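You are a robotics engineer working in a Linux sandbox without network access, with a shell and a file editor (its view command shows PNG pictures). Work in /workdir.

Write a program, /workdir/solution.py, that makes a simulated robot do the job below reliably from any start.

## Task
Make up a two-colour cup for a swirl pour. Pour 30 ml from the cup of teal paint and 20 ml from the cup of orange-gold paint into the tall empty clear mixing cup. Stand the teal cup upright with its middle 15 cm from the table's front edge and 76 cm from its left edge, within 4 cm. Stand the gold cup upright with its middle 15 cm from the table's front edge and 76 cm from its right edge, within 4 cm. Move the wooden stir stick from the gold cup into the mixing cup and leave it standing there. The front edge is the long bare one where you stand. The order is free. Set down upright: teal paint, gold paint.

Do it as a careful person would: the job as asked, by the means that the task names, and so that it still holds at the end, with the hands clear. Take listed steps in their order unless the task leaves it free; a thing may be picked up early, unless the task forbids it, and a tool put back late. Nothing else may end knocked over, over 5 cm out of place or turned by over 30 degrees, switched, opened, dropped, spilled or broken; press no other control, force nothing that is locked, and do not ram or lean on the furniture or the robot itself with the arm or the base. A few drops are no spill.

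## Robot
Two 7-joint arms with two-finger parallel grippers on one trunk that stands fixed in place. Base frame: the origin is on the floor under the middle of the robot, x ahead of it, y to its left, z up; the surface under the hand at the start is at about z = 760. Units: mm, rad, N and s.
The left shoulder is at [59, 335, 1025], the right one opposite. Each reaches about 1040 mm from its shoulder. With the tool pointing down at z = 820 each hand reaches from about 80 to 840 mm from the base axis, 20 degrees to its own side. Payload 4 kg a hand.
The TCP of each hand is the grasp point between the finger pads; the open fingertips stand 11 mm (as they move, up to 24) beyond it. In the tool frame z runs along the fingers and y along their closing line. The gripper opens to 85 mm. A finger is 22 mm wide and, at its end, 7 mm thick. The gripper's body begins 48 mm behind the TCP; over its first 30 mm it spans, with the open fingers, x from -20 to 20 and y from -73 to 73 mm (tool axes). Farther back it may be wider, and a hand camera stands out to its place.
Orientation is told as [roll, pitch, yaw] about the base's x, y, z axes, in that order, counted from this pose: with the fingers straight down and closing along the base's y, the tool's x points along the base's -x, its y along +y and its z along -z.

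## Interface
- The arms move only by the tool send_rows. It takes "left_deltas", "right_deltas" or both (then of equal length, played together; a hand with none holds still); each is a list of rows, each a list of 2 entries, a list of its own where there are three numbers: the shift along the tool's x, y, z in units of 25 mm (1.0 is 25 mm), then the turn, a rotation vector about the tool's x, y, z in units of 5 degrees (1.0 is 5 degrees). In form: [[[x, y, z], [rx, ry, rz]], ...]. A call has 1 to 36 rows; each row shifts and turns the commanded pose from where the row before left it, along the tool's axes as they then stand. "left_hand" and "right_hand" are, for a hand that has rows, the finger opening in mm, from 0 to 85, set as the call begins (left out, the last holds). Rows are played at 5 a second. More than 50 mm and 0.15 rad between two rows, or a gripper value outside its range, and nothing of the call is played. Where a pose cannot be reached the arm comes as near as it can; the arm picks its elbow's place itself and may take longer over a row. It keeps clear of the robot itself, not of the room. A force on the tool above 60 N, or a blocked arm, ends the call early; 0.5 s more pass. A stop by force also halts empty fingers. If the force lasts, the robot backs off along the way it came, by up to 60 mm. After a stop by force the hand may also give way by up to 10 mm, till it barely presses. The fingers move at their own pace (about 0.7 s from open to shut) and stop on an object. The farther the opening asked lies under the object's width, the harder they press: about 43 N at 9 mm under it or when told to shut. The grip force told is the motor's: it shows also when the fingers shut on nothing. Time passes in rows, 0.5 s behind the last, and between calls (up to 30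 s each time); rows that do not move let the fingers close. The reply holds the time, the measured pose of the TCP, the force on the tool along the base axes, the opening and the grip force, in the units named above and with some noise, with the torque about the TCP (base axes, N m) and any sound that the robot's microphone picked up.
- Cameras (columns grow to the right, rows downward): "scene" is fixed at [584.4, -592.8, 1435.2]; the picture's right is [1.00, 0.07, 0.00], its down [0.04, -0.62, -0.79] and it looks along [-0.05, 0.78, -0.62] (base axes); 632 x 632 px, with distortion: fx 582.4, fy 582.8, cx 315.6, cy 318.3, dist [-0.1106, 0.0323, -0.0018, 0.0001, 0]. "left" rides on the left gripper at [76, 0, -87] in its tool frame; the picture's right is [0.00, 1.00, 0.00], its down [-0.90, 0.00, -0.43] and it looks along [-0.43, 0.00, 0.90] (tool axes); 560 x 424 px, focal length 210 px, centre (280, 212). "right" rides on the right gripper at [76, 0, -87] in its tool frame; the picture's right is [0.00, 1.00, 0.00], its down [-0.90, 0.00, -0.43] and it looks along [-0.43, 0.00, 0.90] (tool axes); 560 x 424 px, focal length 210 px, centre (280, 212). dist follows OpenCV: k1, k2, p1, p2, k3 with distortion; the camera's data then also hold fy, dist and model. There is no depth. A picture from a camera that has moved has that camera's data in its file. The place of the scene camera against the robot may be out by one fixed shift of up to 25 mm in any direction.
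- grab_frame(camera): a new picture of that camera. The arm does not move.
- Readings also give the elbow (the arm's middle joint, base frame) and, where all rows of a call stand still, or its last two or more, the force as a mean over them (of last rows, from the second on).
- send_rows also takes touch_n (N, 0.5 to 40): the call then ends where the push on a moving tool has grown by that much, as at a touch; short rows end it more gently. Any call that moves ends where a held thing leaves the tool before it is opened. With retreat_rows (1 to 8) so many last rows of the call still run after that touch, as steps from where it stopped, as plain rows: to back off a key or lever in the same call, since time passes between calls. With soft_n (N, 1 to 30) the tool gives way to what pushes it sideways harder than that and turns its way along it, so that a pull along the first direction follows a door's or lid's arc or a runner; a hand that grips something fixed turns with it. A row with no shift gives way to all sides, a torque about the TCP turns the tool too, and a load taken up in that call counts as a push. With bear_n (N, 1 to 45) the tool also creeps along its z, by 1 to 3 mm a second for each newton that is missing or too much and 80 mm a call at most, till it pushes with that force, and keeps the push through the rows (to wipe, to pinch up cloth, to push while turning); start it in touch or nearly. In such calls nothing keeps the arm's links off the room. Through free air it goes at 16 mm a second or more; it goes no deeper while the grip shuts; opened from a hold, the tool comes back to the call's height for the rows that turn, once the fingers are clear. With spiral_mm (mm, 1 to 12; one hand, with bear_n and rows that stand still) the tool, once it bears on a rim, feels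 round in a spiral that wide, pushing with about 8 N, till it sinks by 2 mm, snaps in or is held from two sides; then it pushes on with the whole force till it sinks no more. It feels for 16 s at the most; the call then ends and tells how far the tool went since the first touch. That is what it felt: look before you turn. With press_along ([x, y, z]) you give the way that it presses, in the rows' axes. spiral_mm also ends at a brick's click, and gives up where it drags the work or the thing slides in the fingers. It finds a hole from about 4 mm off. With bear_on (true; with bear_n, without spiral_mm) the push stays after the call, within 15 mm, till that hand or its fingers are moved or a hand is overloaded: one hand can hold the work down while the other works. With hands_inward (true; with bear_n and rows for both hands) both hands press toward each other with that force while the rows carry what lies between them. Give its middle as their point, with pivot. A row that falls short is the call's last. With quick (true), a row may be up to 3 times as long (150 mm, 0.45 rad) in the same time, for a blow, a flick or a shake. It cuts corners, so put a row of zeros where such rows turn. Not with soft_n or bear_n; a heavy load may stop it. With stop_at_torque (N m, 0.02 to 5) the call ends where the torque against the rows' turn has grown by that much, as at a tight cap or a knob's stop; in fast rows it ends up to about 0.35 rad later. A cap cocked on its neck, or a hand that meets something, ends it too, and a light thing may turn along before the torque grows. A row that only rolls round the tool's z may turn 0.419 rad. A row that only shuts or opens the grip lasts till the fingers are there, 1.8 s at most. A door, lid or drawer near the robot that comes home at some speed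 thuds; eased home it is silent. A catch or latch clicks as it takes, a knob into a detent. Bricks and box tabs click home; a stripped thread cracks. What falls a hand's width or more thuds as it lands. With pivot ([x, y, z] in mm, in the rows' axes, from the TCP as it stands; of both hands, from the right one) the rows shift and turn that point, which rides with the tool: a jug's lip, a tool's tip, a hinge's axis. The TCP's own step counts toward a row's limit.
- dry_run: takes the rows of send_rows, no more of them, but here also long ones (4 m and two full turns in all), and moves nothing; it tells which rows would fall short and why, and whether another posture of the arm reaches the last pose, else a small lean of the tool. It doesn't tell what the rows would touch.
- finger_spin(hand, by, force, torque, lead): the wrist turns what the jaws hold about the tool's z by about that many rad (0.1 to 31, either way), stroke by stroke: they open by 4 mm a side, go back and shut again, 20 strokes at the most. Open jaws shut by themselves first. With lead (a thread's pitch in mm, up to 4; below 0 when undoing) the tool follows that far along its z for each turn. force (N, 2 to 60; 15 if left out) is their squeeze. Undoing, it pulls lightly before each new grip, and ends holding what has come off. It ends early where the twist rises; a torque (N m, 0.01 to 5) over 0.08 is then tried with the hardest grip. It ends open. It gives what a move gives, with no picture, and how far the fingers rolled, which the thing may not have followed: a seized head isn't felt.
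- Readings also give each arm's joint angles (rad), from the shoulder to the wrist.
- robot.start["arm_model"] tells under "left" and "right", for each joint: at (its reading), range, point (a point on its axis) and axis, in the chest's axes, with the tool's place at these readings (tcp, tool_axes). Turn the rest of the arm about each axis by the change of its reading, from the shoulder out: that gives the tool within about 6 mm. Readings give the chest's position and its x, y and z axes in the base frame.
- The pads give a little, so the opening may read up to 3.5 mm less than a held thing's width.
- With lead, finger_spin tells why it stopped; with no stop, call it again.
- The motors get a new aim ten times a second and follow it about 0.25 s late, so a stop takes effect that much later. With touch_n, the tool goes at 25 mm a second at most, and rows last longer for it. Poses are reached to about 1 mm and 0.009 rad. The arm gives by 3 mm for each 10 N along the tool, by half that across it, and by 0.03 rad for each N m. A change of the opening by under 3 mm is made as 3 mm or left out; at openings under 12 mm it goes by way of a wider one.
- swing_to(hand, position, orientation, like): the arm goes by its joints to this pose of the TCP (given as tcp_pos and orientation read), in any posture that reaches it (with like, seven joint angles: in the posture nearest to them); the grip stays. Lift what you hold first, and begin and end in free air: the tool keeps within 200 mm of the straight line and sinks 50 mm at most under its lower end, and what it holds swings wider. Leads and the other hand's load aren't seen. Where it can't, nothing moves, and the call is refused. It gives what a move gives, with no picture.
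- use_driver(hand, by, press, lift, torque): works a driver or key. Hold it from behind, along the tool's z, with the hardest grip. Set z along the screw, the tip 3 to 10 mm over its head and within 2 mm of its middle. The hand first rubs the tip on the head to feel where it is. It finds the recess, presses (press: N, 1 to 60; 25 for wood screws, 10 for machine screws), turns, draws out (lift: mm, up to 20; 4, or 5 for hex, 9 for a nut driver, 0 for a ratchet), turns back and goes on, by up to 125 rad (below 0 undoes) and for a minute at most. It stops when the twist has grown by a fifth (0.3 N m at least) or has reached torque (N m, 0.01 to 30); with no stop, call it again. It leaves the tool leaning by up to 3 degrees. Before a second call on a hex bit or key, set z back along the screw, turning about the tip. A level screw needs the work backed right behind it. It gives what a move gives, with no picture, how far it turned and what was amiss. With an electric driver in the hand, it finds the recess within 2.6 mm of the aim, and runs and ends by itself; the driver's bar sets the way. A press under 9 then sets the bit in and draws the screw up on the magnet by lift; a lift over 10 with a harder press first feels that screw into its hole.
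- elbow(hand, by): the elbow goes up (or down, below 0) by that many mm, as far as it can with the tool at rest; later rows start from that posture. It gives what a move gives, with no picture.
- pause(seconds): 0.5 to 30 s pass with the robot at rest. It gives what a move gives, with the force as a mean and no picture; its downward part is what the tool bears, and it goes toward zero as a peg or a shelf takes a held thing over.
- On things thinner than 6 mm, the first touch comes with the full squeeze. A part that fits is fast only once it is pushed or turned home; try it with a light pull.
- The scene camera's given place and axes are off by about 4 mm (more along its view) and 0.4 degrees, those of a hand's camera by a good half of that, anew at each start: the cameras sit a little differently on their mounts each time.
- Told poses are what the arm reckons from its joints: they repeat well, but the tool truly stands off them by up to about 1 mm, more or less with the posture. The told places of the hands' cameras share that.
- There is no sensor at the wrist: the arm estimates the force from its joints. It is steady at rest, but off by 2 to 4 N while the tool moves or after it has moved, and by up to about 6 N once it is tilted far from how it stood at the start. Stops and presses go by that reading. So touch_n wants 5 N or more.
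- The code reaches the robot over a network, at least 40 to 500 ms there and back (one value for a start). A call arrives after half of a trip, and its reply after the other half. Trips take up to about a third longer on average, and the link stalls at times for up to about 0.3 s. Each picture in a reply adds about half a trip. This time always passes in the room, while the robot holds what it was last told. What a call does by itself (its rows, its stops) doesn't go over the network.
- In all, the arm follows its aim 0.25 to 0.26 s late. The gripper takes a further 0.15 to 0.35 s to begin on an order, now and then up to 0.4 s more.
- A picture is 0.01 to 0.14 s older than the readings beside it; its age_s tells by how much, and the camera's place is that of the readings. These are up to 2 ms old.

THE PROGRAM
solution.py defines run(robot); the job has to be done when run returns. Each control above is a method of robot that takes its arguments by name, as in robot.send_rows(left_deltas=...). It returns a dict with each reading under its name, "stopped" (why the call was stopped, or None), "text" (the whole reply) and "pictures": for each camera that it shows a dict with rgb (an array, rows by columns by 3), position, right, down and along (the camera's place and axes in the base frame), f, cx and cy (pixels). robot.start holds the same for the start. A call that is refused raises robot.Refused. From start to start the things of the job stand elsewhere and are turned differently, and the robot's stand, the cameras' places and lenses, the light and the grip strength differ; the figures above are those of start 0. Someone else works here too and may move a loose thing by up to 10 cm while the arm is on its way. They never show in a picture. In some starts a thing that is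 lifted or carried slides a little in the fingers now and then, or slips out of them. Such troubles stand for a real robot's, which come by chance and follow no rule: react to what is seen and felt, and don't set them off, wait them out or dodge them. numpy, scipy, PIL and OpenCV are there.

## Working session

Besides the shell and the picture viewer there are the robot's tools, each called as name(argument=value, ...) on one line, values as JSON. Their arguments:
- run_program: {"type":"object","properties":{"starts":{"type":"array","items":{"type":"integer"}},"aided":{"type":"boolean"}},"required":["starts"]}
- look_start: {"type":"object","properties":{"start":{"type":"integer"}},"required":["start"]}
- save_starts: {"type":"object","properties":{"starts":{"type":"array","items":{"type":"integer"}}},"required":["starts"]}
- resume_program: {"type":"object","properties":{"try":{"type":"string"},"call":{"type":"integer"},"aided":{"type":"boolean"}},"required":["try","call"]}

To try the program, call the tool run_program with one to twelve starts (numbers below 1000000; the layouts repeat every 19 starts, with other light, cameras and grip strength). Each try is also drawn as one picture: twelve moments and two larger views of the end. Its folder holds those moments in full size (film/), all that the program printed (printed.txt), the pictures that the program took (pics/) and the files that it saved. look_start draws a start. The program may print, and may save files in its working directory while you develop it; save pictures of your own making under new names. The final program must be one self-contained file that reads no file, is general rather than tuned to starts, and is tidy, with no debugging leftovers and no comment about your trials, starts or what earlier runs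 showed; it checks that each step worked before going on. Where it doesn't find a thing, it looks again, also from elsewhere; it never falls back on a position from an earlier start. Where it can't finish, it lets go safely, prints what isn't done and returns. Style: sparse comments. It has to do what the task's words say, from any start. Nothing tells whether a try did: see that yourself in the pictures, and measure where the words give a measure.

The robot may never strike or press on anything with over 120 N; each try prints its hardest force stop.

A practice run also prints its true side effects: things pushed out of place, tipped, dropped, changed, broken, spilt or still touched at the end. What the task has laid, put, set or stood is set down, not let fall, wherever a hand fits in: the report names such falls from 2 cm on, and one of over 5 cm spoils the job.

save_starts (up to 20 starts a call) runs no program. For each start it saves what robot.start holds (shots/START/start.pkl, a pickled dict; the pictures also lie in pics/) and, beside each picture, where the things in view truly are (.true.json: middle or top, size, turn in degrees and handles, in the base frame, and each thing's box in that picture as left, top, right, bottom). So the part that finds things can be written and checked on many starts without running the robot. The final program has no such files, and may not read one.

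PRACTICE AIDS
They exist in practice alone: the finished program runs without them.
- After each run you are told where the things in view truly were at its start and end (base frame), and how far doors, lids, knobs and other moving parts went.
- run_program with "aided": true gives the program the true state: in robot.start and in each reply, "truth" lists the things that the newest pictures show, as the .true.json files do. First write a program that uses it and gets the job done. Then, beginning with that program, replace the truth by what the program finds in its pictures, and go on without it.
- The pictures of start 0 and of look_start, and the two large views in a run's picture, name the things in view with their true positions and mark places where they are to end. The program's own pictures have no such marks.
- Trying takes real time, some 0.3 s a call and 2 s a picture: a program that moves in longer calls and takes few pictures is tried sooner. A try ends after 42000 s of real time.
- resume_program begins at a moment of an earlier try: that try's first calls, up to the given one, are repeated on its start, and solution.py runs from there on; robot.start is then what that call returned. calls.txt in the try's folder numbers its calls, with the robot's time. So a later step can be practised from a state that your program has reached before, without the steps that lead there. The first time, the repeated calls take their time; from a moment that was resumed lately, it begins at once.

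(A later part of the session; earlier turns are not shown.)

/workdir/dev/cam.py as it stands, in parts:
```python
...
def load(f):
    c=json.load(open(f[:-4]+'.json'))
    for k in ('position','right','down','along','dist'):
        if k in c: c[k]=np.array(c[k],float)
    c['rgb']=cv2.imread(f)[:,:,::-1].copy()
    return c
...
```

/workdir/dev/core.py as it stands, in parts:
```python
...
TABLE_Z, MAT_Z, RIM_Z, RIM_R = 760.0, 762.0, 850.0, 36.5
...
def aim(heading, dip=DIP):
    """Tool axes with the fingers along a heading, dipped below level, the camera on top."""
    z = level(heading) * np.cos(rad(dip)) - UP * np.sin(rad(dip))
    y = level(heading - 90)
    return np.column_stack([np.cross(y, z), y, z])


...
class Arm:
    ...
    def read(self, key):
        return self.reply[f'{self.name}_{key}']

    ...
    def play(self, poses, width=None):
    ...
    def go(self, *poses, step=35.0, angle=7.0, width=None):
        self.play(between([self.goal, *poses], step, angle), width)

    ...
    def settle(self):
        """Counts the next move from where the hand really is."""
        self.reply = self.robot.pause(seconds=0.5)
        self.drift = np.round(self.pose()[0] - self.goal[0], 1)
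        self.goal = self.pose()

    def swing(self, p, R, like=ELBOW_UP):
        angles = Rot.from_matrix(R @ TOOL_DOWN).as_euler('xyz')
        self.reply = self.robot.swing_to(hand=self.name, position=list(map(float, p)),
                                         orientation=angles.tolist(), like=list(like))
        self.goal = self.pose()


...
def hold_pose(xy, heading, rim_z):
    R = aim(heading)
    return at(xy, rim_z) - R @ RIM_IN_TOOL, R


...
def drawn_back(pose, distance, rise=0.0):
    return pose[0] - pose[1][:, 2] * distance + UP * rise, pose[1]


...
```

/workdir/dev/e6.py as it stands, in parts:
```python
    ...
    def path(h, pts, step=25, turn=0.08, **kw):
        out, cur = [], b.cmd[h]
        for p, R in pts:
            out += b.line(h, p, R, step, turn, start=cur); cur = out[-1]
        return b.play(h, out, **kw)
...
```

```bash
cd /workdir; cat dev/cal.py; cat dev/cam.py dev/mont.py dev/scales.py
```

```text
class Job:
    def __init__(self, robot):
        self.robot = robot
        self.left, self.right = Arm(robot, 'left'), Arm(robot, 'right')
        self.T = {t['name']: t for t in robot.start['truth']}
        tab = self.T['bare table front']['top']
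        self.front, self.middle = tab[0] - 127, tab[1]
        self.goals = {'teal': np.array([self.front + 150, self.middle + 150]), 'gold': np.array([self.front + 150, self.middle - 150])}
        self.cups = {}
        self.held = ()
        self.rng = np.random.default_rng(int(robot.start['pictures']['scene']['rgb'].sum()))
        self.n = 0
        self.log = []

    def look(self, cam, tag):
        r = self.robot.grab_frame(camera=cam)
        for x in r['truth']:
            o = self.T.get(x['name'], x)
            if x.get('centre') and np.abs(np.subtract(o['centre'], x['centre'])).max() > 2.5 and not x['name'].startswith(self.held) and 'riser' not in x['name']:
                print('MOVED', tag, x['name'], o['centre'], x['centre'])
            self.T[x['name']] = x
        self.cups = {k.split()[0].replace('empty', 'mix'): np.array(t['centre'][:2]) for k, t in self.T.items() if k.endswith(('paint cup', 'mixing cup'))}
        self.log.append(dict(cam=cam, tag=tag, position=list(map(float, r['pictures'][cam]['position'])), truth={k: t for k, t in self.T.items() if 'cup' in k or 'stick' in k}, clock=max(self.left.reply['clock'], self.right.reply['clock'])))
        import json; json.dump(self.log, open('log.json', 'w'))

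    def obstacles(self, *without):
        out = [(xy, BARE_CUP if name == 'mix' else STICK_CUP) for name, xy in self.cups.items() if name not in without]
        return out + [(np.array([self.front + 493, self.middle - 252]), JUG)]

    def workable(self, arm, poses, spheres, obstacles, gap):
        path = between([arm.goal, *poses], 20, 8)
        shoulder = np.array([59, 335 * arm.side, 1025])
        stretch = [np.linalg.norm(p - R[:, 2] * 310 - shoulder) for p, R in path]
        return 255 < min(stretch) and max(stretch) < 725 and clearance(path, spheres, obstacles) >= gap and arm.reaches(poses)

    def rest_pose(self, arm):
        return np.array([560, self.middle + 300 * arm.side, 1010]), aim(-35 * arm.side, 25)

    def stick_hand(self, foot, azimuth, lean):
        axes = stick_axes(azimuth, lean)
        return pinch_pose(foot + axes[:, 2] * STICK_LENGTH, axes, self.slant)

    def draw_stick(self, colour):
        arm = self.left
        arm.go((at(self.cups[colour] + [-130, 60], 985), aim(-22, 20)), width=24)
        self.look('left', colour + ' stick far'); self.look('right', colour + ' stick far')
        def measure():
            st = self.T[colour + ' stir stick']; d = np.array(st['centre'][:2]) - self.cups[colour]
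            az = st['yaw'] + 90
            if level(az)[:2] @ d < 0: az += 180
            axes = stick_axes(az, st['tilt'])
            return np.array(st['centre']) + axes[:, 2] * 75, axes, az
        top, axes, az = measure()
        self.slant = 50
        pinch = pinch_pose(top, axes, self.slant)
        arm.go(drawn_back(pinch, 60), step=28)
        self.look('left', colour + ' stick near')
        top, axes, az = measure()
        pinch = pinch_pose(top, axes, self.slant)
        arm.settle()
        arm.go(drawn_back(pinch, 60), pinch, step=12)
        self.look('left', colour + ' stick at')
        arm.grip(0)
        self.held = (colour + ' stir',)
        p, R = pinch
        arm.go((p + UP * 135, R), step=15)
        self.look('left', colour + ' stick up'); self.look('right', colour + ' stick up')
        arm.go((p + [-120, 0, 135], R), self.stick_hand(np.array([self.front + 300, self.middle + 360, 900]), 60, 26), step=30)
        print(colour, 'stick', arm.read('width'), arm.read('gripper_force'))

    def stand_stick(self, colour, into):
        arm = self.left
        xy = self.cups[into]
        for az in (50, 30, 70, 10, 90):
            foot = at(xy, 765) - level(az) * 11
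            over = self.stick_hand(foot + UP * 135, az, 24)
            if self.workable(arm, [over, self.stick_hand(foot, az, 24)], hand_spheres(2), self.obstacles(into), 5): break
        else: raise Trouble('no way to stand the stick')
        arm.go(over, step=30)
        self.look('left', colour + ' stick over'); self.look('right', colour + ' stick over')
        st = self.T[colour + ' stir stick']
        print(colour, 'over', az, np.round(np.array(st['centre']) - (foot + UP * 135 + stick_axes(az, 24)[:, 2] * 75)), st['tilt'])
        arm.settle()
        arm.go(over, self.stick_hand(foot + UP * 20, az, 24), step=15)
        arm.go(self.stick_hand(foot + UP * 1, az, 24), step=5)
        arm.grip(30)
        arm.go(drawn_back(arm.goal, 60), step=12)
        self.look('left', colour + ' stick in'); self.look('right', colour + ' stick in')
        self.held = ()
        arm.go(drawn_back(arm.goal, 0, 70), self.rest_pose(arm), width=85)

    def pinch_cup(self):
        arm = self.right
        out = []
        arm.flags = 0
        width = self.width + 2
        while width > 56.5:
            arm.grip(width + 4)
            arm.grip(width)
            out.append(f"{arm.read('width')}/{arm.read('gripper_force')}")
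            if arm.read('gripper_force') > 1.8: break
            width -= 1
        self.width = width
        self.grips.append(f"{width}:{' '.join(out[-2:])}{'!' * arm.flags}")

    def take(self, colour, heading, z=RIM_Z):
        arm = self.right
        hold = hold_pose(self.cups[colour], heading, z)
        arm.settle(); self.drifts.append(float(np.abs(arm.drift).max()))
        arm.go(drawn_back(hold, 45), hold, step=12, width=70)
        self.pinch_cup()
        self.held += (colour + ' paint',)

    def put(self, colour, xy, heading, z, tag):
        arm = self.right
        self.look('right', colour + ' carried')
        c = self.T[colour + ' paint cup']; p, R = arm.pose()
        self.hands.append(f"{np.round(R.T @ (np.array(c['centre']) - p)).astype(int)}t{c['tilt']}f{arm.read('gripper_force')}")
        hold = hold_pose(xy, heading, z)
        arm.settle()
        try: arm.go(hold, step=3)
        except Trouble: self.hands.append('down')
        arm.grip(80)
        p, R = peer_pose(xy, heading)
        arm.go(drawn_back(hold, 45), (p + UP * (z - RIM_Z), R), step=15)
        self.look('right', colour + tag)
        self.held = self.held[:1]

    def weigh(self, colour):
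        arm = self.right
        sc = np.array([self.front + 392, self.middle - 488])
        arm.go(hold_pose(self.goals[colour], 70, 860), step=5)
        via = [hold_pose([self.front + 200, self.middle - 200], 70, 865), hold_pose(sc - [130, 0], 50, 882), hold_pose(sc, 40, 880)]
        arm.go(*via, step=28, angle=6)
        self.put(colour, sc, 40, 868, ' on scale')
        here = arm.goal
        arm.go((at(sc + [-130, -60], 900), aim(25, 45)), step=30)
        self.look('right', colour + ' display')
        arm.go(here, step=30)
        self.take(colour, 40, 868)
        arm.go(via[2], step=6)
        arm.go(via[1], via[0], step=28, angle=6)
        if colour == 'teal': arm.go(hold_pose(self.goals[colour], 70, 860), step=28)

    def pour(self, colour, tilt):
        arm = self.right
        mix, here = self.cups['mix'], arm.goal[0]
        stances = sorted(((h, s) for h in range(0, 100, 10) for s in (-1, 1)),
                         key=lambda c: np.linalg.norm(pour_pose(mix, *c, 0)[0] - here) + 1.5 * abs(c[0] - 45))
        for heading, side in stances:
            P = lambda ts: [pour_pose(mix, heading, side, t) for t in ts]
            if self.workable(arm, P([0]), hand_spheres(60, True), self.obstacles(colour), 10) and self.workable(arm, P([0, 25, 50, 85, 50, 25, 0]), hand_spheres(60, True), self.obstacles(colour, 'mix'), 10): break
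        else: raise Trouble('no stance')
        arm.go(*P([0]), step=25, angle=5)
        self.look('right', colour + ' ready')
        arm.settle()
        arm.play(P(np.arange(0, 49, 4)))
        arm.play(P(list(np.linspace(48, tilt, 11)[1:]) + [tilt] * 20 + list(np.linspace(tilt, 48, 7)[1:])))
        self.look('right', colour + ' poured')
        t48 = self.T[colour + ' paint cup']['tilt']
        arm.play(P([48] * 3 + list(np.arange(44, -1, -4))))
        print('POUR', colour, tilt, 'stance', heading, side, 't48', t48)
        self.to_goal(colour)

    def to_goal(self, colour):
        arm = self.right
        p = arm.goal
        for via in ([], [(p[0] - p[1][:, 2] * [90, 90, 0], p[1])], [hold_pose([self.front + 220, p[0][1]], 60, 858)]):
            if self.workable(arm, via + [hold_pose(self.goals[colour], 70, 858)], hand_spheres(60, True), self.obstacles(colour), 8): break
        else: raise Trouble('no way to the goal')
        arm.go(*via, hold_pose(self.goals[colour], 70, 858), step=25, angle=5)
        self.put(colour, self.goals[colour], 70, 848, ' at goal')

    def run(self):
        for arm in (self.left, self.right):
            arm.swing([480, 560 * arm.side, 1060], aim(55 * arm.side, 25))
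            self.look(arm.name, 'corner')
            arm.go(self.rest_pose(arm), step=45, angle=8)
        for cam in ('left', 'right', 'scene'): self.look(cam, 'survey')
        arm = self.right
        for colour in ('teal', 'gold'):
            self.grips, self.hands, self.drifts, self.width = [], [], [], 61.5
            self.draw_stick(colour)
            xy = self.cups[colour]
            heading = max(range(-10, 40, 2), key=lambda h: min(16, clearance([drawn_back(hold_pose(xy, h, RIM_Z), d) for d in (0, 15, 30, 50)], hand_spheres(70), self.obstacles(colour))) + 0.03 * h)
            arm.go(drawn_back(peer_pose(xy, heading), 40, 120), width=70)
            self.look('right', colour + ' high')
            arm.go(peer_pose(self.cups[colour], heading), step=20)
            self.look('right', colour + ' peer')
            xy = self.cups[colour]
            self.take(colour, heading)
            arm.go(hold_pose(xy, heading, 858), hold_pose(xy - level(heading)[:2] * 95, heading, 858), step=15)
            self.to_goal(colour)
            tilt = float(self.rng.choice([67, 69, 71] if colour == 'teal' else [69, 71, 73]))
            for k in range(2):
                self.take(colour, 70, 848)
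                self.weigh(colour)
                self.pour(colour, tilt)
                tilt += float(self.rng.choice([0, 1, 2, 3]))
            self.take(colour, 70, 848)
            self.weigh(colour)
            self.to_goal(colour)
            print(*self.grips, sep=' | '); print(*self.hands); print(self.drifts)
            arm.go(drawn_back(arm.goal, 80, 90), step=25)
            if colour == 'teal': arm.go((at(self.goals[colour] + [0, -210], 950), aim(85, 5)))
            else: arm.go((at(self.cups['mix'] + [-120, -190], 960), aim(60, 5)))
            self.stand_stick(colour, 'teal' if colour == 'teal' else 'mix')
            arm.go(drawn_back(arm.goal, 0, 50), self.rest_pose(arm), width=85)
        for cam in ('left', 'right', 'scene'): self.look(cam, 'end')


def run(robot):
    job = Job(robot)
    try: job.run()
    except Trouble as e:
        import traceback; print(traceback.format_exc()[-600:], job.grips, job.hands)
import json,cv2,numpy as np
def load(f):
    c=json.load(open(f[:-4]+'.json'))
    for k in ('position','right','down','along','dist'):
        if k in c: c[k]=np.array(c[k],float)
    c['rgb']=cv2.imread(f)[:,:,::-1].copy()
    return c
def project(c,P):
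    q=np.asarray(P,float)-c['position']
    z=q@c['along']; x=q@c['right']/z; y=q@c['down']/z
    if 'dist' in c:
        k1,k2,p1,p2,k3=c['dist']; r2=x*x+y*y; g=1+r2*(k1+r2*(k2+r2*k3))
        x,y=x*g+2*p1*x*y+p2*(r2+2*x*x),y*g+p1*(r2+2*y*y)+2*p2*x*y
    return np.stack([c['cx']+c['f']*x,c['cy']+c.get('fy',c['f'])*y],-1)
def rect(f,c0,s=4,zr=(755,860),w=40):
    c=load(f); d=np.array([*c0,0])-c['position']; d[2]=0; d/=np.linalg.norm(d); e=np.cross(d,[0,0,1])
    uu,zz=np.meshgrid(np.arange(-w,w,1/s),np.arange(zr[1],zr[0],-1/s))
    uv=project(c,np.array([*c0,0])+uu[...,None]*e+zz[...,None]*np.array([0,0,1])).astype(np.float32)
    im=cv2.remap(c['rgb'][:,:,::-1],uv[...,0],uv[...,1],cv2.INTER_CUBIC)
    for z in range(760,zr[1],10): y=int((zr[1]-z)*s); cv2.line(im,(0,y),(10,y),(0,255,0)); cv2.putText(im,str(z),(10,y+4),0,.35,(0,255,255))
    cv2.putText(im,f.split('/')[-1][:-4],(50,14),0,.5,(0,255,255))
    return im
def grid(ims,cols):
    ims=list(ims)
    while len(ims)%cols: ims.append(np.zeros_like(ims[0]))
    return np.vstack([np.hstack(ims[k:k+cols]) for k in range(0,len(ims),cols)])
def top(c,z,x0,x1,y0,y1,s):
    yy,xx=np.meshgrid(np.arange(y1,y0,-1/s),np.arange(x1,x0,-1/s))
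    uv=project(c,np.stack([xx,yy,0*xx+z],-1)).astype(np.float32)
    im=cv2.remap(c['rgb'][:,:,::-1],uv[...,0],uv[...,1],cv2.INTER_CUBIC)
    for x in range(x0//20*20+20,x1,20): v=int((x1-x)*s); cv2.line(im,(0,v),(8,v),(0,255,0)); cv2.putText(im,str(x),(8,v+4),0,.35,(0,0,255))
    for y in range(y0//20*20+20,y1,20): v=int((y1-y)*s); cv2.line(im,(v,0),(v,8),(0,255,0)); cv2.putText(im,str(y),(v-12,20),0,.35,(0,0,255))
    return im
import sys,cv2,numpy as np,glob
# mont.py out cols scale [crop=x0,y0,x1,y1] files...
out,cols,scale=sys.argv[1],int(sys.argv[2]),float(sys.argv[3]); a=sys.argv[4:]
crop=None
if a[0].startswith('crop='): crop=list(map(int,a[0][5:].split(','))); a=a[1:]
ims=[]
for f in a:
    im=cv2.imread(f)
    if crop: im=im[crop[1]:crop[3],crop[0]:crop[2]]
    im=cv2.resize(im,None,fx=scale,fy=scale,interpolation=cv2.INTER_CUBIC if scale>=1 else cv2.INTER_AREA)
    cv2.putText(im,f.split('/')[-1][:-4],(3,14),0,0.5,(0,255,255),1); ims.append(im)
h=max(i.shape[0] for i in ims); w=max(i.shape[1] for i in ims)
ims=[cv2.copyMakeBorder(i,0,h-i.shape[0],0,w-i.shape[1],0) for i in ims]
while len(ims)%cols: ims.append(np.zeros_like(ims[0]))
cv2.imwrite(out,np.vstack([np.hstack(ims[k:k+cols]) for k in range(0,len(ims),cols)]))
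import sys,glob,numpy as np,cv2
sys.path.insert(0,'dev')
from cam import *
import re
rows=[]
for d in sys.argv[1:]:
    ims=[]
    for f in sorted(glob.glob(d+'/pics/*right.png')):
        c=load(f)
        if c['position'][1]<-400 and c['along'][2]<-0.88 and not f.endswith('000_right.png'):
            m=c['rgb'].astype(int)
            x0=c['position'][0]; y0=c['position'][1]
            im=top(c,781,int(y0*0+x0+60),int(x0+150),int(y0-70),int(y0+50),1.6)
            ims.append(im)
    if ims:
        while len(ims)<7: ims.append(np.zeros_like(ims[0]))
        r=np.hstack([cv2.resize(i,(192,144)) for i in ims[:7]]); cv2.putText(r,d.split('_')[-1],(1200,70),0,.7,(0,255,255),2); rows.append(r)
cv2.imwrite('dev/a.png',np.vstack(rows))
```

```bash
cd /workdir; cat > dev/logs.py <<'E'
import sys,glob,json,numpy as np,cv2
sys.path.insert(0,'/workdir/dev')
from cam import *
def looks(d):
    log=json.load(open(d+'/log.json'))
    fs=sorted(f for f in glob.glob(d+'/pics/*.png') if not f.split('/')[-1].startswith('000'))
    info=[(f,json.load(open(f[:-4]+'.json'))) for f in fs]
    out=[];i=0
    for e in log:
        for j in range(i,len(info)):
            f,c=info[j]
            if f.endswith(e['cam']+'.png') and np.abs(np.array(c['position'])-e['position']).max()<0.3:
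                e['file']=f; out.append(e); i=j+1 ; break
    return out
if __name__=='__main__':
    for d in sys.argv[1:]:
        L=looks(d); print(d,len(L),len(json.load(open(d+'/log.json'))),len(glob.glob(d+'/pics/*.png')))
E
python3 dev/logs.py runs/013_*; ls runs/013_start5/pics | head -30; cat runs/013_start5/printed.txt
```

```text
runs/013_start116 34 34 37
runs/013_start14 74 74 77
runs/013_start217 53 53 56
runs/013_start318 15 15 18
runs/013_start5 34 34 37
runs/013_start9 51 51 54
000_left.json
000_left.png
000_right.json
000_right.png
000_scene.json
000_scene.png
003_left.json
003_left.png
008_right.json
008_right.png
010_left.json
010_left.png
011_right.json
011_right.png
012_scene.json
012_scene.png
014_left.json
014_left.png
015_right.json
015_right.png
017_left.json
017_left.png
021_left.json
021_left.png
025_left.json
025_left.png
026_right.json
026_right.png
030_right.json
030_right.png
teal stick 1.7 21.6
POUR teal 71.0 stance 40 -1 t48 46
POUR teal 74.0 stance 40 -1 t48 48
60.5:62.4/0.2 61.2/2.3 | 59.5:61.2/1.5 60.5/4.0! | 59.5:61.2/1.4 60.7/2.7!! | 59.5:60.7/1.4 60.7/2.2 | 59.5:61.2/1.2 60.5/2.2! | 58.5:60.5/1.7 60.0/3.6 | 58.5:60.5/1.5 60.0/3.3
[4 0 7]t1f2.4 [5 0 7]t0f4.1 [5 0 9]t6f1.7 down [4 0 6]t0f1.9 [3 0 6]t1f1.8 [ 5 -1  6]t4f2.9 [5 0 5]t4f3.3
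[2.9, 0.7, 0.7, 0.3, 0.5, 0.2, 0.5]
all last):
  File "solution.py", line 393, in run
    try: job.run()
         ~~~~~~~^^
  File "solution.py", line 383, in run
    arm.go(drawn_back(arm.goal, 80, 90), step=25)
    ~~~~~~^^^^^^^^^^^^^^^^^^^^^^^^^^^^^^^^^^^^^^^
  File "solution.py", line 88, in go
    self.play(between([self.goal, *poses], step, angle), width)
    ~~~~~~~~~^^^^^^^^^^^^^^^^^^^^^^^^^^^^^^^^^^^^^^^^^^^^^^^^^^
  File "solution.py", line 85, in play
    raise Trouble(f"the {self.name} hand did not get where it was sent: {self.reply['stopped']}")
<run_path>.Trouble: the right hand did not get where it was sent: None
 ['60.5:62.4/0.2 61.2/2.3', '59.5:61.2/1.5 60.5/4.0!', '59.5:61.2/1.4 60.7/2.7!!', '59.5:60.7/1.4 60.7/2.2', '59.5:61.2/1.2 60.5/2.2!', '58.5:60.5/1.7 60.0/3.6', '58.5:60.5/1.5 60.0/3.3'] ['[4 0 7]t1f2.4', '[5 0 7]t0f4.1', '[5 0 9]t6f1.7', 'down', '[4 0 6]t0f1.9', '[3 0 6]t1f1.8', '[ 5 -1  6]t4f2.9', '[5 0 5]t4f3.3']
```

```bash
cd /workdir; cat > dev/sc2.py <<'E'
import sys; sys.path.insert(0,'dev')
from logs import *
rows=[]
for d in sys.argv[1:]:
    ims=[]
    for e in looks(d):
        if e['tag'].endswith('display'):
            c=load(e['file']); x0,y0=c['position'][:2]
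            im=top(c,781,int(x0+50),int(x0+170),int(y0-20),int(y0+130),1.5)
            cv2.putText(im,d.split('_')[-1]+' '+e['tag'][:4],(20,170),0,.6,(0,255,255),2); ims.append(im)
    if ims:
        while len(ims)<6: ims.append(np.zeros_like(ims[0]))
        rows.append(np.hstack([cv2.resize(i,(225,180)) for i in ims[:6]]))
cv2.imwrite('dev/a.png',np.vstack(rows))
E
python3 dev/sc2.py runs/013_*; for d in runs/013_*; do echo $d; grep -a POUR $d/printed.txt; done
```

```text
runs/013_start116
POUR teal 71.0 stance 30 -1 t48 46
POUR teal 71.0 stance 30 -1 t48 46
runs/013_start14
POUR teal 71.0 stance 40 -1 t48 48
POUR teal 71.0 stance 40 -1 t48 48
POUR gold 73.0 stance 10 1 t48 48
POUR gold 76.0 stance 10 1 t48 48
runs/013_start217
POUR teal 69.0 stance 40 -1 t48 45
POUR teal 70.0 stance 40 -1 t48 47
runs/013_start318
runs/013_start5
POUR teal 71.0 stance 40 -1 t48 46
POUR teal 74.0 stance 40 -1 t48 48
runs/013_start9
POUR teal 67.0 stance 40 -1 t48 50
POUR teal 70.0 stance 40 -1 t48 49
```

View /workdir/dev/a.png

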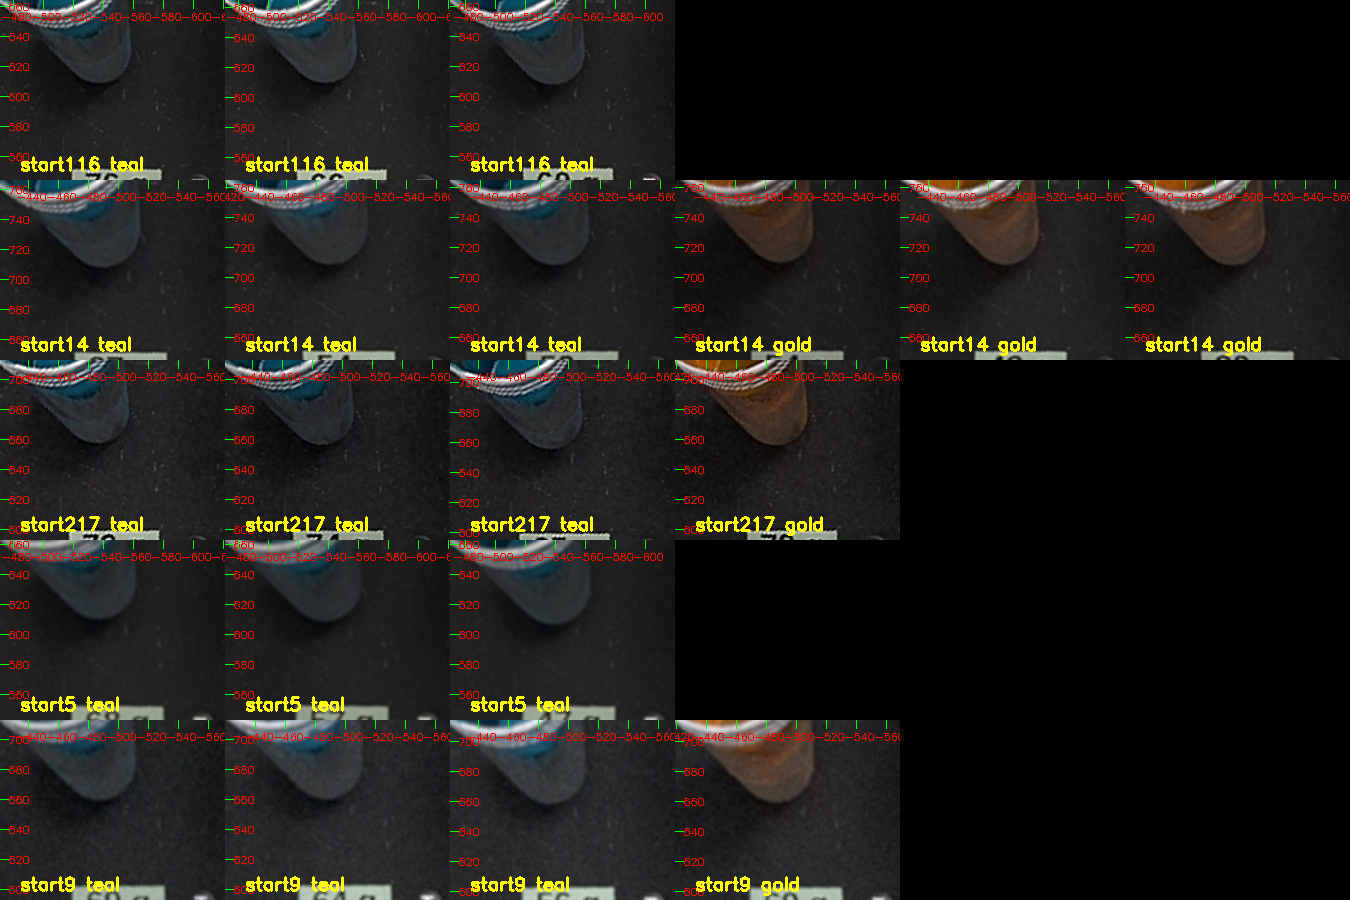

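```bash
cd /workdir; sed -i 's/int(x0+50),int(x0+170),int(y0-20),int(y0+130),1.5/int(x0+0),int(x0+80),int(y0+0),int(y0+100),2.2/' dev/sc2.py; python3 dev/sc2.py runs/013_*
```

```text
(no output)
```

View /workdir/dev/a.png

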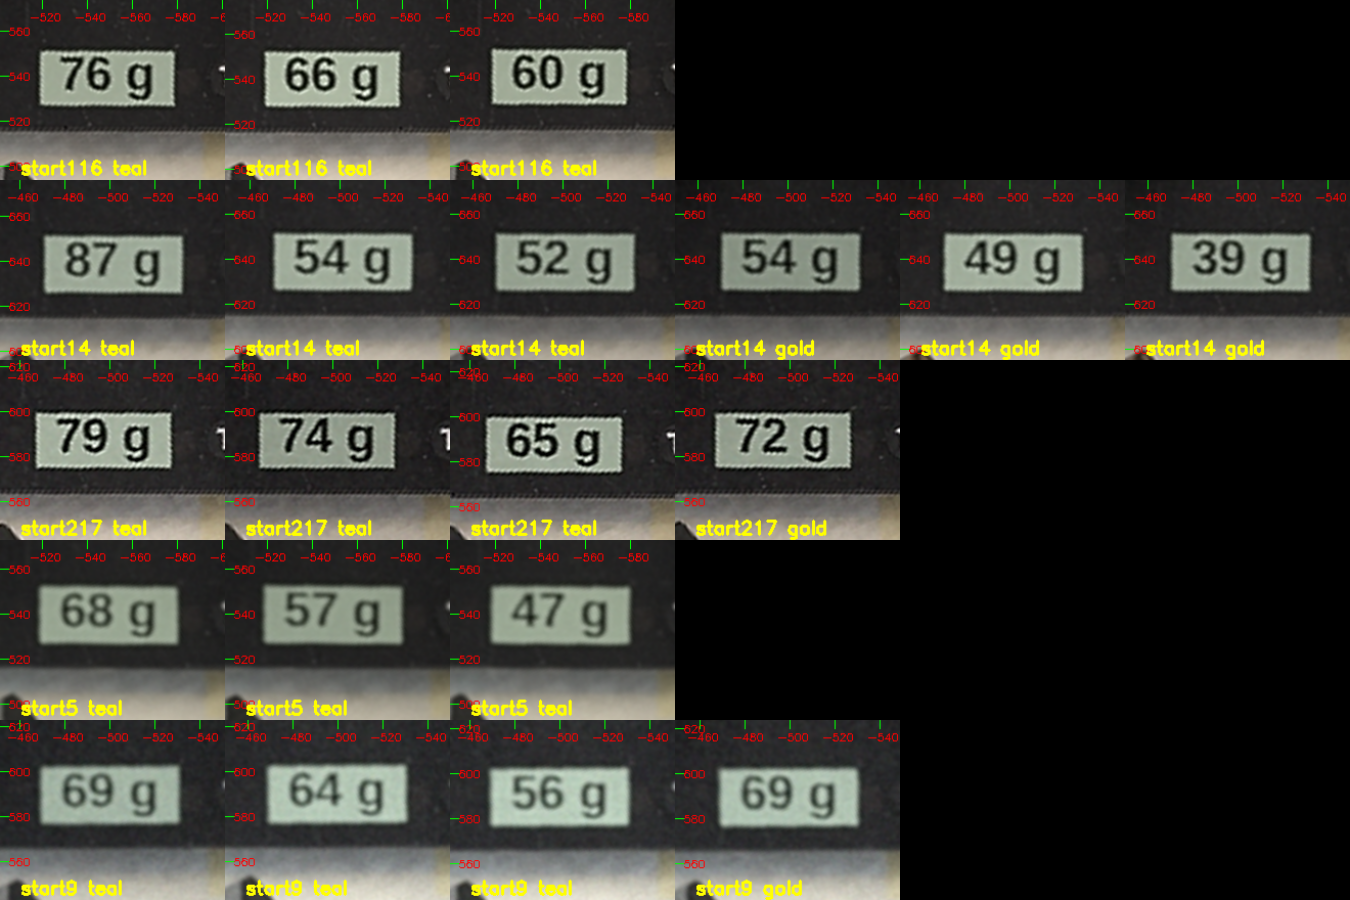

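```bash
cd /workdir; for d in runs/013_start318 runs/013_start9 runs/013_start14 runs/013_start116 runs/013_start217; do echo == $d; grep -a -v -E '^ |File|~~|\^\^' $d/printed.txt | cut -c1-700; grep -a '^ \[' $d/printed.txt | cut -c1-600; done; echo; cat runs/012_start318/printed.txt | cut -c1-600 | tail -8; tail -12 runs/013_start318/calls.txt
```

```text
== runs/013_start318
teal stick 1.5 29.2
<run_path>.Trouble: the right hand did not get where it was sent: stopped in row 1 (right hand): the held thing left the tool; the commanded pose is now the measured one
 ['59.5:61.2/1.6 60.8/3.7', '60.5:62.0/1.0 58.5/24.8'] ['[3 0 7]t0f4.1']
== runs/013_start9
teal stick 1.6 13.2
POUR teal 67.0 stance 40 -1 t48 50
POUR teal 70.0 stance 40 -1 t48 49
58.5:60.4/0.3 59.5/2.3!! | 58.5:60.4/0.7 59.5/2.3! | 57.5:59.5/1.5 59.2/3.0 | 57.5:59.5/1.3 59.2/3.3! | 57.5:59.2/1.6 58.8/3.5 | 56.5:58.8/0.9 58.8/1.5! | 56.5:59.2/0.5 58.3/0.5!
[4 1 7]t1f2.7 [4 0 6]t2f2.5 [ 5  1 13]t10f2.1 [4 0 7]t0f3.3 [4 0 6]t4f3.0 [3 0 8]t6f1.4 [4 0 6]t1f0.8
[4.1, 0.7, 0.5, 0.9, 0.7, 1.0, 0.6]
teal over 50 [-1.  0. -1.] 24
gold stick 1.6 13.7
h(colour)
<run_path>.Trouble: the right hand did not get where it was sent: stopped in row 3 (right hand): the held thing left the tool; the commanded pose is now the measured one
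 ['59.5:61.6/1.1 61.2/3.1', '59.5:61.2/0.5 60.8/2.5', '60.5:61.9/1.1 60.0/16.7'] ['[3 0 6]t0f2.3', '[4 0 7]t1f2.2']
== runs/013_start14
teal stick 1.6 32.7
POUR teal 71.0 stance 40 -1 t48 48
POUR teal 71.0 stance 40 -1 t48 48
60.5:61.6/1.3 61.3/1.9 | 59.5:61.3/1.0 60.5/3.2 | 59.5:61.3/1.2 60.5/3.3 | 59.5:61.6/1.4 60.5/3.0 | 56.5:58.9/0.1 58.3/1.1! | 56.5:58.3/0.5 58.1/1.8 | 56.5:58.9/0.1 58.1/0.8
[4 0 8]t2f1.9 [4 0 7]t3f3.2 [6 0 7]t7f2.5 [5 0 6]t0f3.6 [4 0 6]t0f0.6 [4 1 6]t0f1.8 [4 0 6]t0f0.8
[2.1, 0.4, 0.3, 0.4, 0.4, 0.1, 1.1]
teal over 50 [-1.  0.  0.] 24
gold stick 1.6 33.1
POUR gold 73.0 stance 10 1 t48 48
POUR gold 76.0 stance 10 1 t48 48
56.5:58.9/0.4 58.3/1.1! | 56.5:59.1/0.1 57.5/0.1! | 56.5:58.3/0.0 57.5/0.1 | 56.5:58.3/0.0 57.5/0.1 | 56.5:58.3/0.0 57.5/0.0 | 56.5:58.3/0.2 57.5/0.1 | 56.5:58.3/0.1 57.5/0.1
[5 0 8]t0f0.6 [-1  0  9]t1f1.0 [-1  0  7]t1f1.0 [-1 -1  8]t2f0.2 [-2  0  7]t2f0.6 [-2  0  6]t3f1.2 [-1  0  7]t2f0.6
[1.5, 0.3, 0.3, 0.6, 0.6, 1.4, 0.7]
gold over 50 [-1. -1. -3.] 24
== runs/013_start116
teal stick 1.5 34.2
POUR teal 71.0 stance 30 -1 t48 46
POUR teal 71.0 stance 30 -1 t48 46
56.5:59.2/0.4 57.5/0.0!! | 56.5:58.8/0.0 57.5/0.0 | 56.5:58.8/0.2 57.5/0.1 | 56.5:58.8/0.0 57.5/0.0 | 56.5:58.8/0.1 57.5/0.1 | 56.5:58.8/0.0 57.5/0.1 | 56.5:58.8/0.1 57.5/0.0
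[0 1 9]t1f0.9 [0 1 8]t1f0.8 [-1  0  8]t3f0.7 [0 0 8]t1f0.1 [-1  0  8]t2f1.1 [-1  0  7]t2f1.0 [-1  0  7]t2f0.8
[1.2, 0.3, 0.6, 0.8, 0.1, 0.5, 0.5]
all last):
<run_path>.Trouble: the right hand did not get where it was sent: None
 ['56.5:59.2/0.4 57.5/0.0!!', '56.5:58.8/0.0 57.5/0.0', '56.5:58.8/0.2 57.5/0.1', '56.5:58.8/0.0 57.5/0.0', '56.5:58.8/0.1 57.5/0.1', '56.5:58.8/0.0 57.5/0.1', '56.5:58.8/0.1 57.5/0.0'] ['[0 1 9]t1f0.9', '[0 1 8]t1f0.8', '[-1  0  8]t3f0.7', '[0 0 8]t1f0.1', '[-1  0  8]t2f1.1', '[-1  0  7]t2f1.0', '[-1  0  7]t2f0.8']
== runs/013_start217
teal stick 1.6 25.9
POUR teal 69.0 stance 40 -1 t48 45
POUR teal 70.0 stance 40 -1 t48 47
56.5:58.5/1.0 58.0/1.3!! | 56.5:59.3/0.1 57.2/0.1! | 56.5:58.5/0.2 57.2/0.1 | 56.5:58.5/0.0 57.2/0.0 | 56.5:58.5/0.0 57.2/0.1 | 56.5:58.5/0.0 57.2/0.1 | 56.5:58.5/0.1 57.2/0.0
[5 0 7]t0f1.9 [-2  0  9]t1f0.3 [-2  1  8]t3f1.3 [-1  0  8]t1f0.8 [-3  0  8]t4f0.4 [-2  0  6]t4f0.7 [-2  0  7]t4f0.9
[2.7, 0.9, 0.5, 0.6, 0.4, 0.2, 1.4]
teal over 50 [ 0. -1. -3.] 24
gold stick 1.6 25.3
Traceback (most recent call last):
<run_path>.Trouble: the right hand did not get where it was sent: None
 ['59.5:61.1/0.8 60.3/4.2', '56.5:59.3/0.8 58.0/0.0!!', '56.5:59.3/0.1 58.0/0.1'] ['[6 0 9]t3f2.8', '[-5  0 10]t4f0.5']

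59 71.1 60.0 1.2 [0. 0. 6.] [822.0, 154.0, 806.0] [73.0, 73.0, 88.0] 0 -91.0 [0.0, 1.2, 3.0] ['stopped in row 2 (right hand): the held thing left the tool; the commanded pose is now the measured one']
59 73.0 60.0 2.3 [0. 0. 6.] [822.0, 154.0, 806.0] [73.0, 73.0, 88.0] 0 -91.0 [-0.3, 1.4, 3.3] []
64.5 75.3 64.8 0.2 [0. 0. 6.] [822.0, 154.0, 806.0] [73.0, 73.0, 88.0] 0 -91.0 [-0.2, 1.0, 3.4] []
58 77.7 59.2 4.5 [0. 0. 7.] [822.0, 154.0, 806.0] [73.0, 73.0, 88.0] 0 -91.0 [-0.3, 1.2, 3.7] []
58 79.6 59.2 4.2 [0. 0. 7.] [822.0, 154.0, 806.0] [73.0, 73.0, 88.0] 0 -91.0 [-0.3, 1.4, 3.9] []
64.5 81.8 65.2 0.2 [0. 0. 7.] [822.0, 154.0, 806.0] [73.0, 73.0, 88.0] 0 -91.0 [-0.1, 1.2, 3.2] []
57.3 84.1 59.2 5.4 [-0.  0.  7.] [822.0, 154.0, 806.0] [73.0, 73.0, 88.0] 0 -91.0 [-0.3, 1.1, 3.5] []
57.3 86.1 59.2 5.3 [-0.  0.  7.] [822.0, 154.0, 806.0] [73.0, 73.0, 88.0] 0 -91.0 [-0.2, 1.2, 4.0] []
43 84.9 s pause
44 86.6 s send_rows
45 88.3 s send_rows
46 90.2 s send_rows
47 90.6 s grab_frame
48 92.2 s pause
49 94.3 s send_rows
50 96.0 s send_rows
51 97.3 s send_rows
52 98.7 s send_rows
53 100.0 s send_rows
54 100.9 s send_rows
```

```bash
cd /workdir; cat > dev/e10.py <<'E'

def run(robot):
    import json
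    T = {t['name']: t for t in robot.start['truth']}
    rng = np.random.default_rng(int(robot.start['pictures']['scene']['rgb'].sum()))
    arm = Arm(robot, 'right')
    mid = T['bare table front']['top'][1]
    arm.swing([520, mid - 250, 1010], aim(20, 25))
    for x in robot.grab_frame(camera='right')['truth']: T[x['name']] = x
    out = []
    for name in ('gold', 'teal', 'copper'):
        key = [k for k in T if k.startswith(name) and k.endswith('paint cup')]
        if not key: continue
        xy = np.array(T[key[0]]['centre'][:2])
        hold = hold_pose(xy, 2, RIM_Z)
        try:
            arm.go(drawn_back(hold, 70, 120), width=70)
            arm.go(drawn_back(hold, 50), step=20)
            arm.settle()
            arm.go(drawn_back(hold, 50), hold, step=12)
            for k in range(45):
                w0, w1 = float(rng.choice([66, 72])), float(rng.choice([55.5, 56.5, 57.5, 58.5]))
                jit = rng.uniform(-1, 1, 3) * [1.5, 1.2, 1.0]
                p, R = hold_pose(xy + jit[:2], 2 + rng.uniform(-3, 3), RIM_Z + jit[2])
                arm.play([arm.goal] * 2 + [(p, R)] * 2, w0)
                flag = 0
                try: arm.play([arm.goal] * 2, w1)
                except Trouble: flag = 1
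                w, f = arm.read('width'), arm.read('gripper_force')
                out.append([name, k, w0, w1, round(jit[2], 1), w, f, flag])
                if flag or w < w1 + 0.6 or f > 14 or f < 1.0: break
            print(name, k, out[-1][2:], 'prev', [o[3:] for o in out[-3:-1]])
            arm.play([arm.goal] * 2, 72)
            arm.go(drawn_back(hold, 55), step=12)
            arm.go(drawn_back(hold, 70, 120))
        except Trouble as e: print(name, e); break
        json.dump(out, open('grips.json', 'w'))
E
cat dev/core.py dev/e10.py > solution.py
```

```text
(no output)
```

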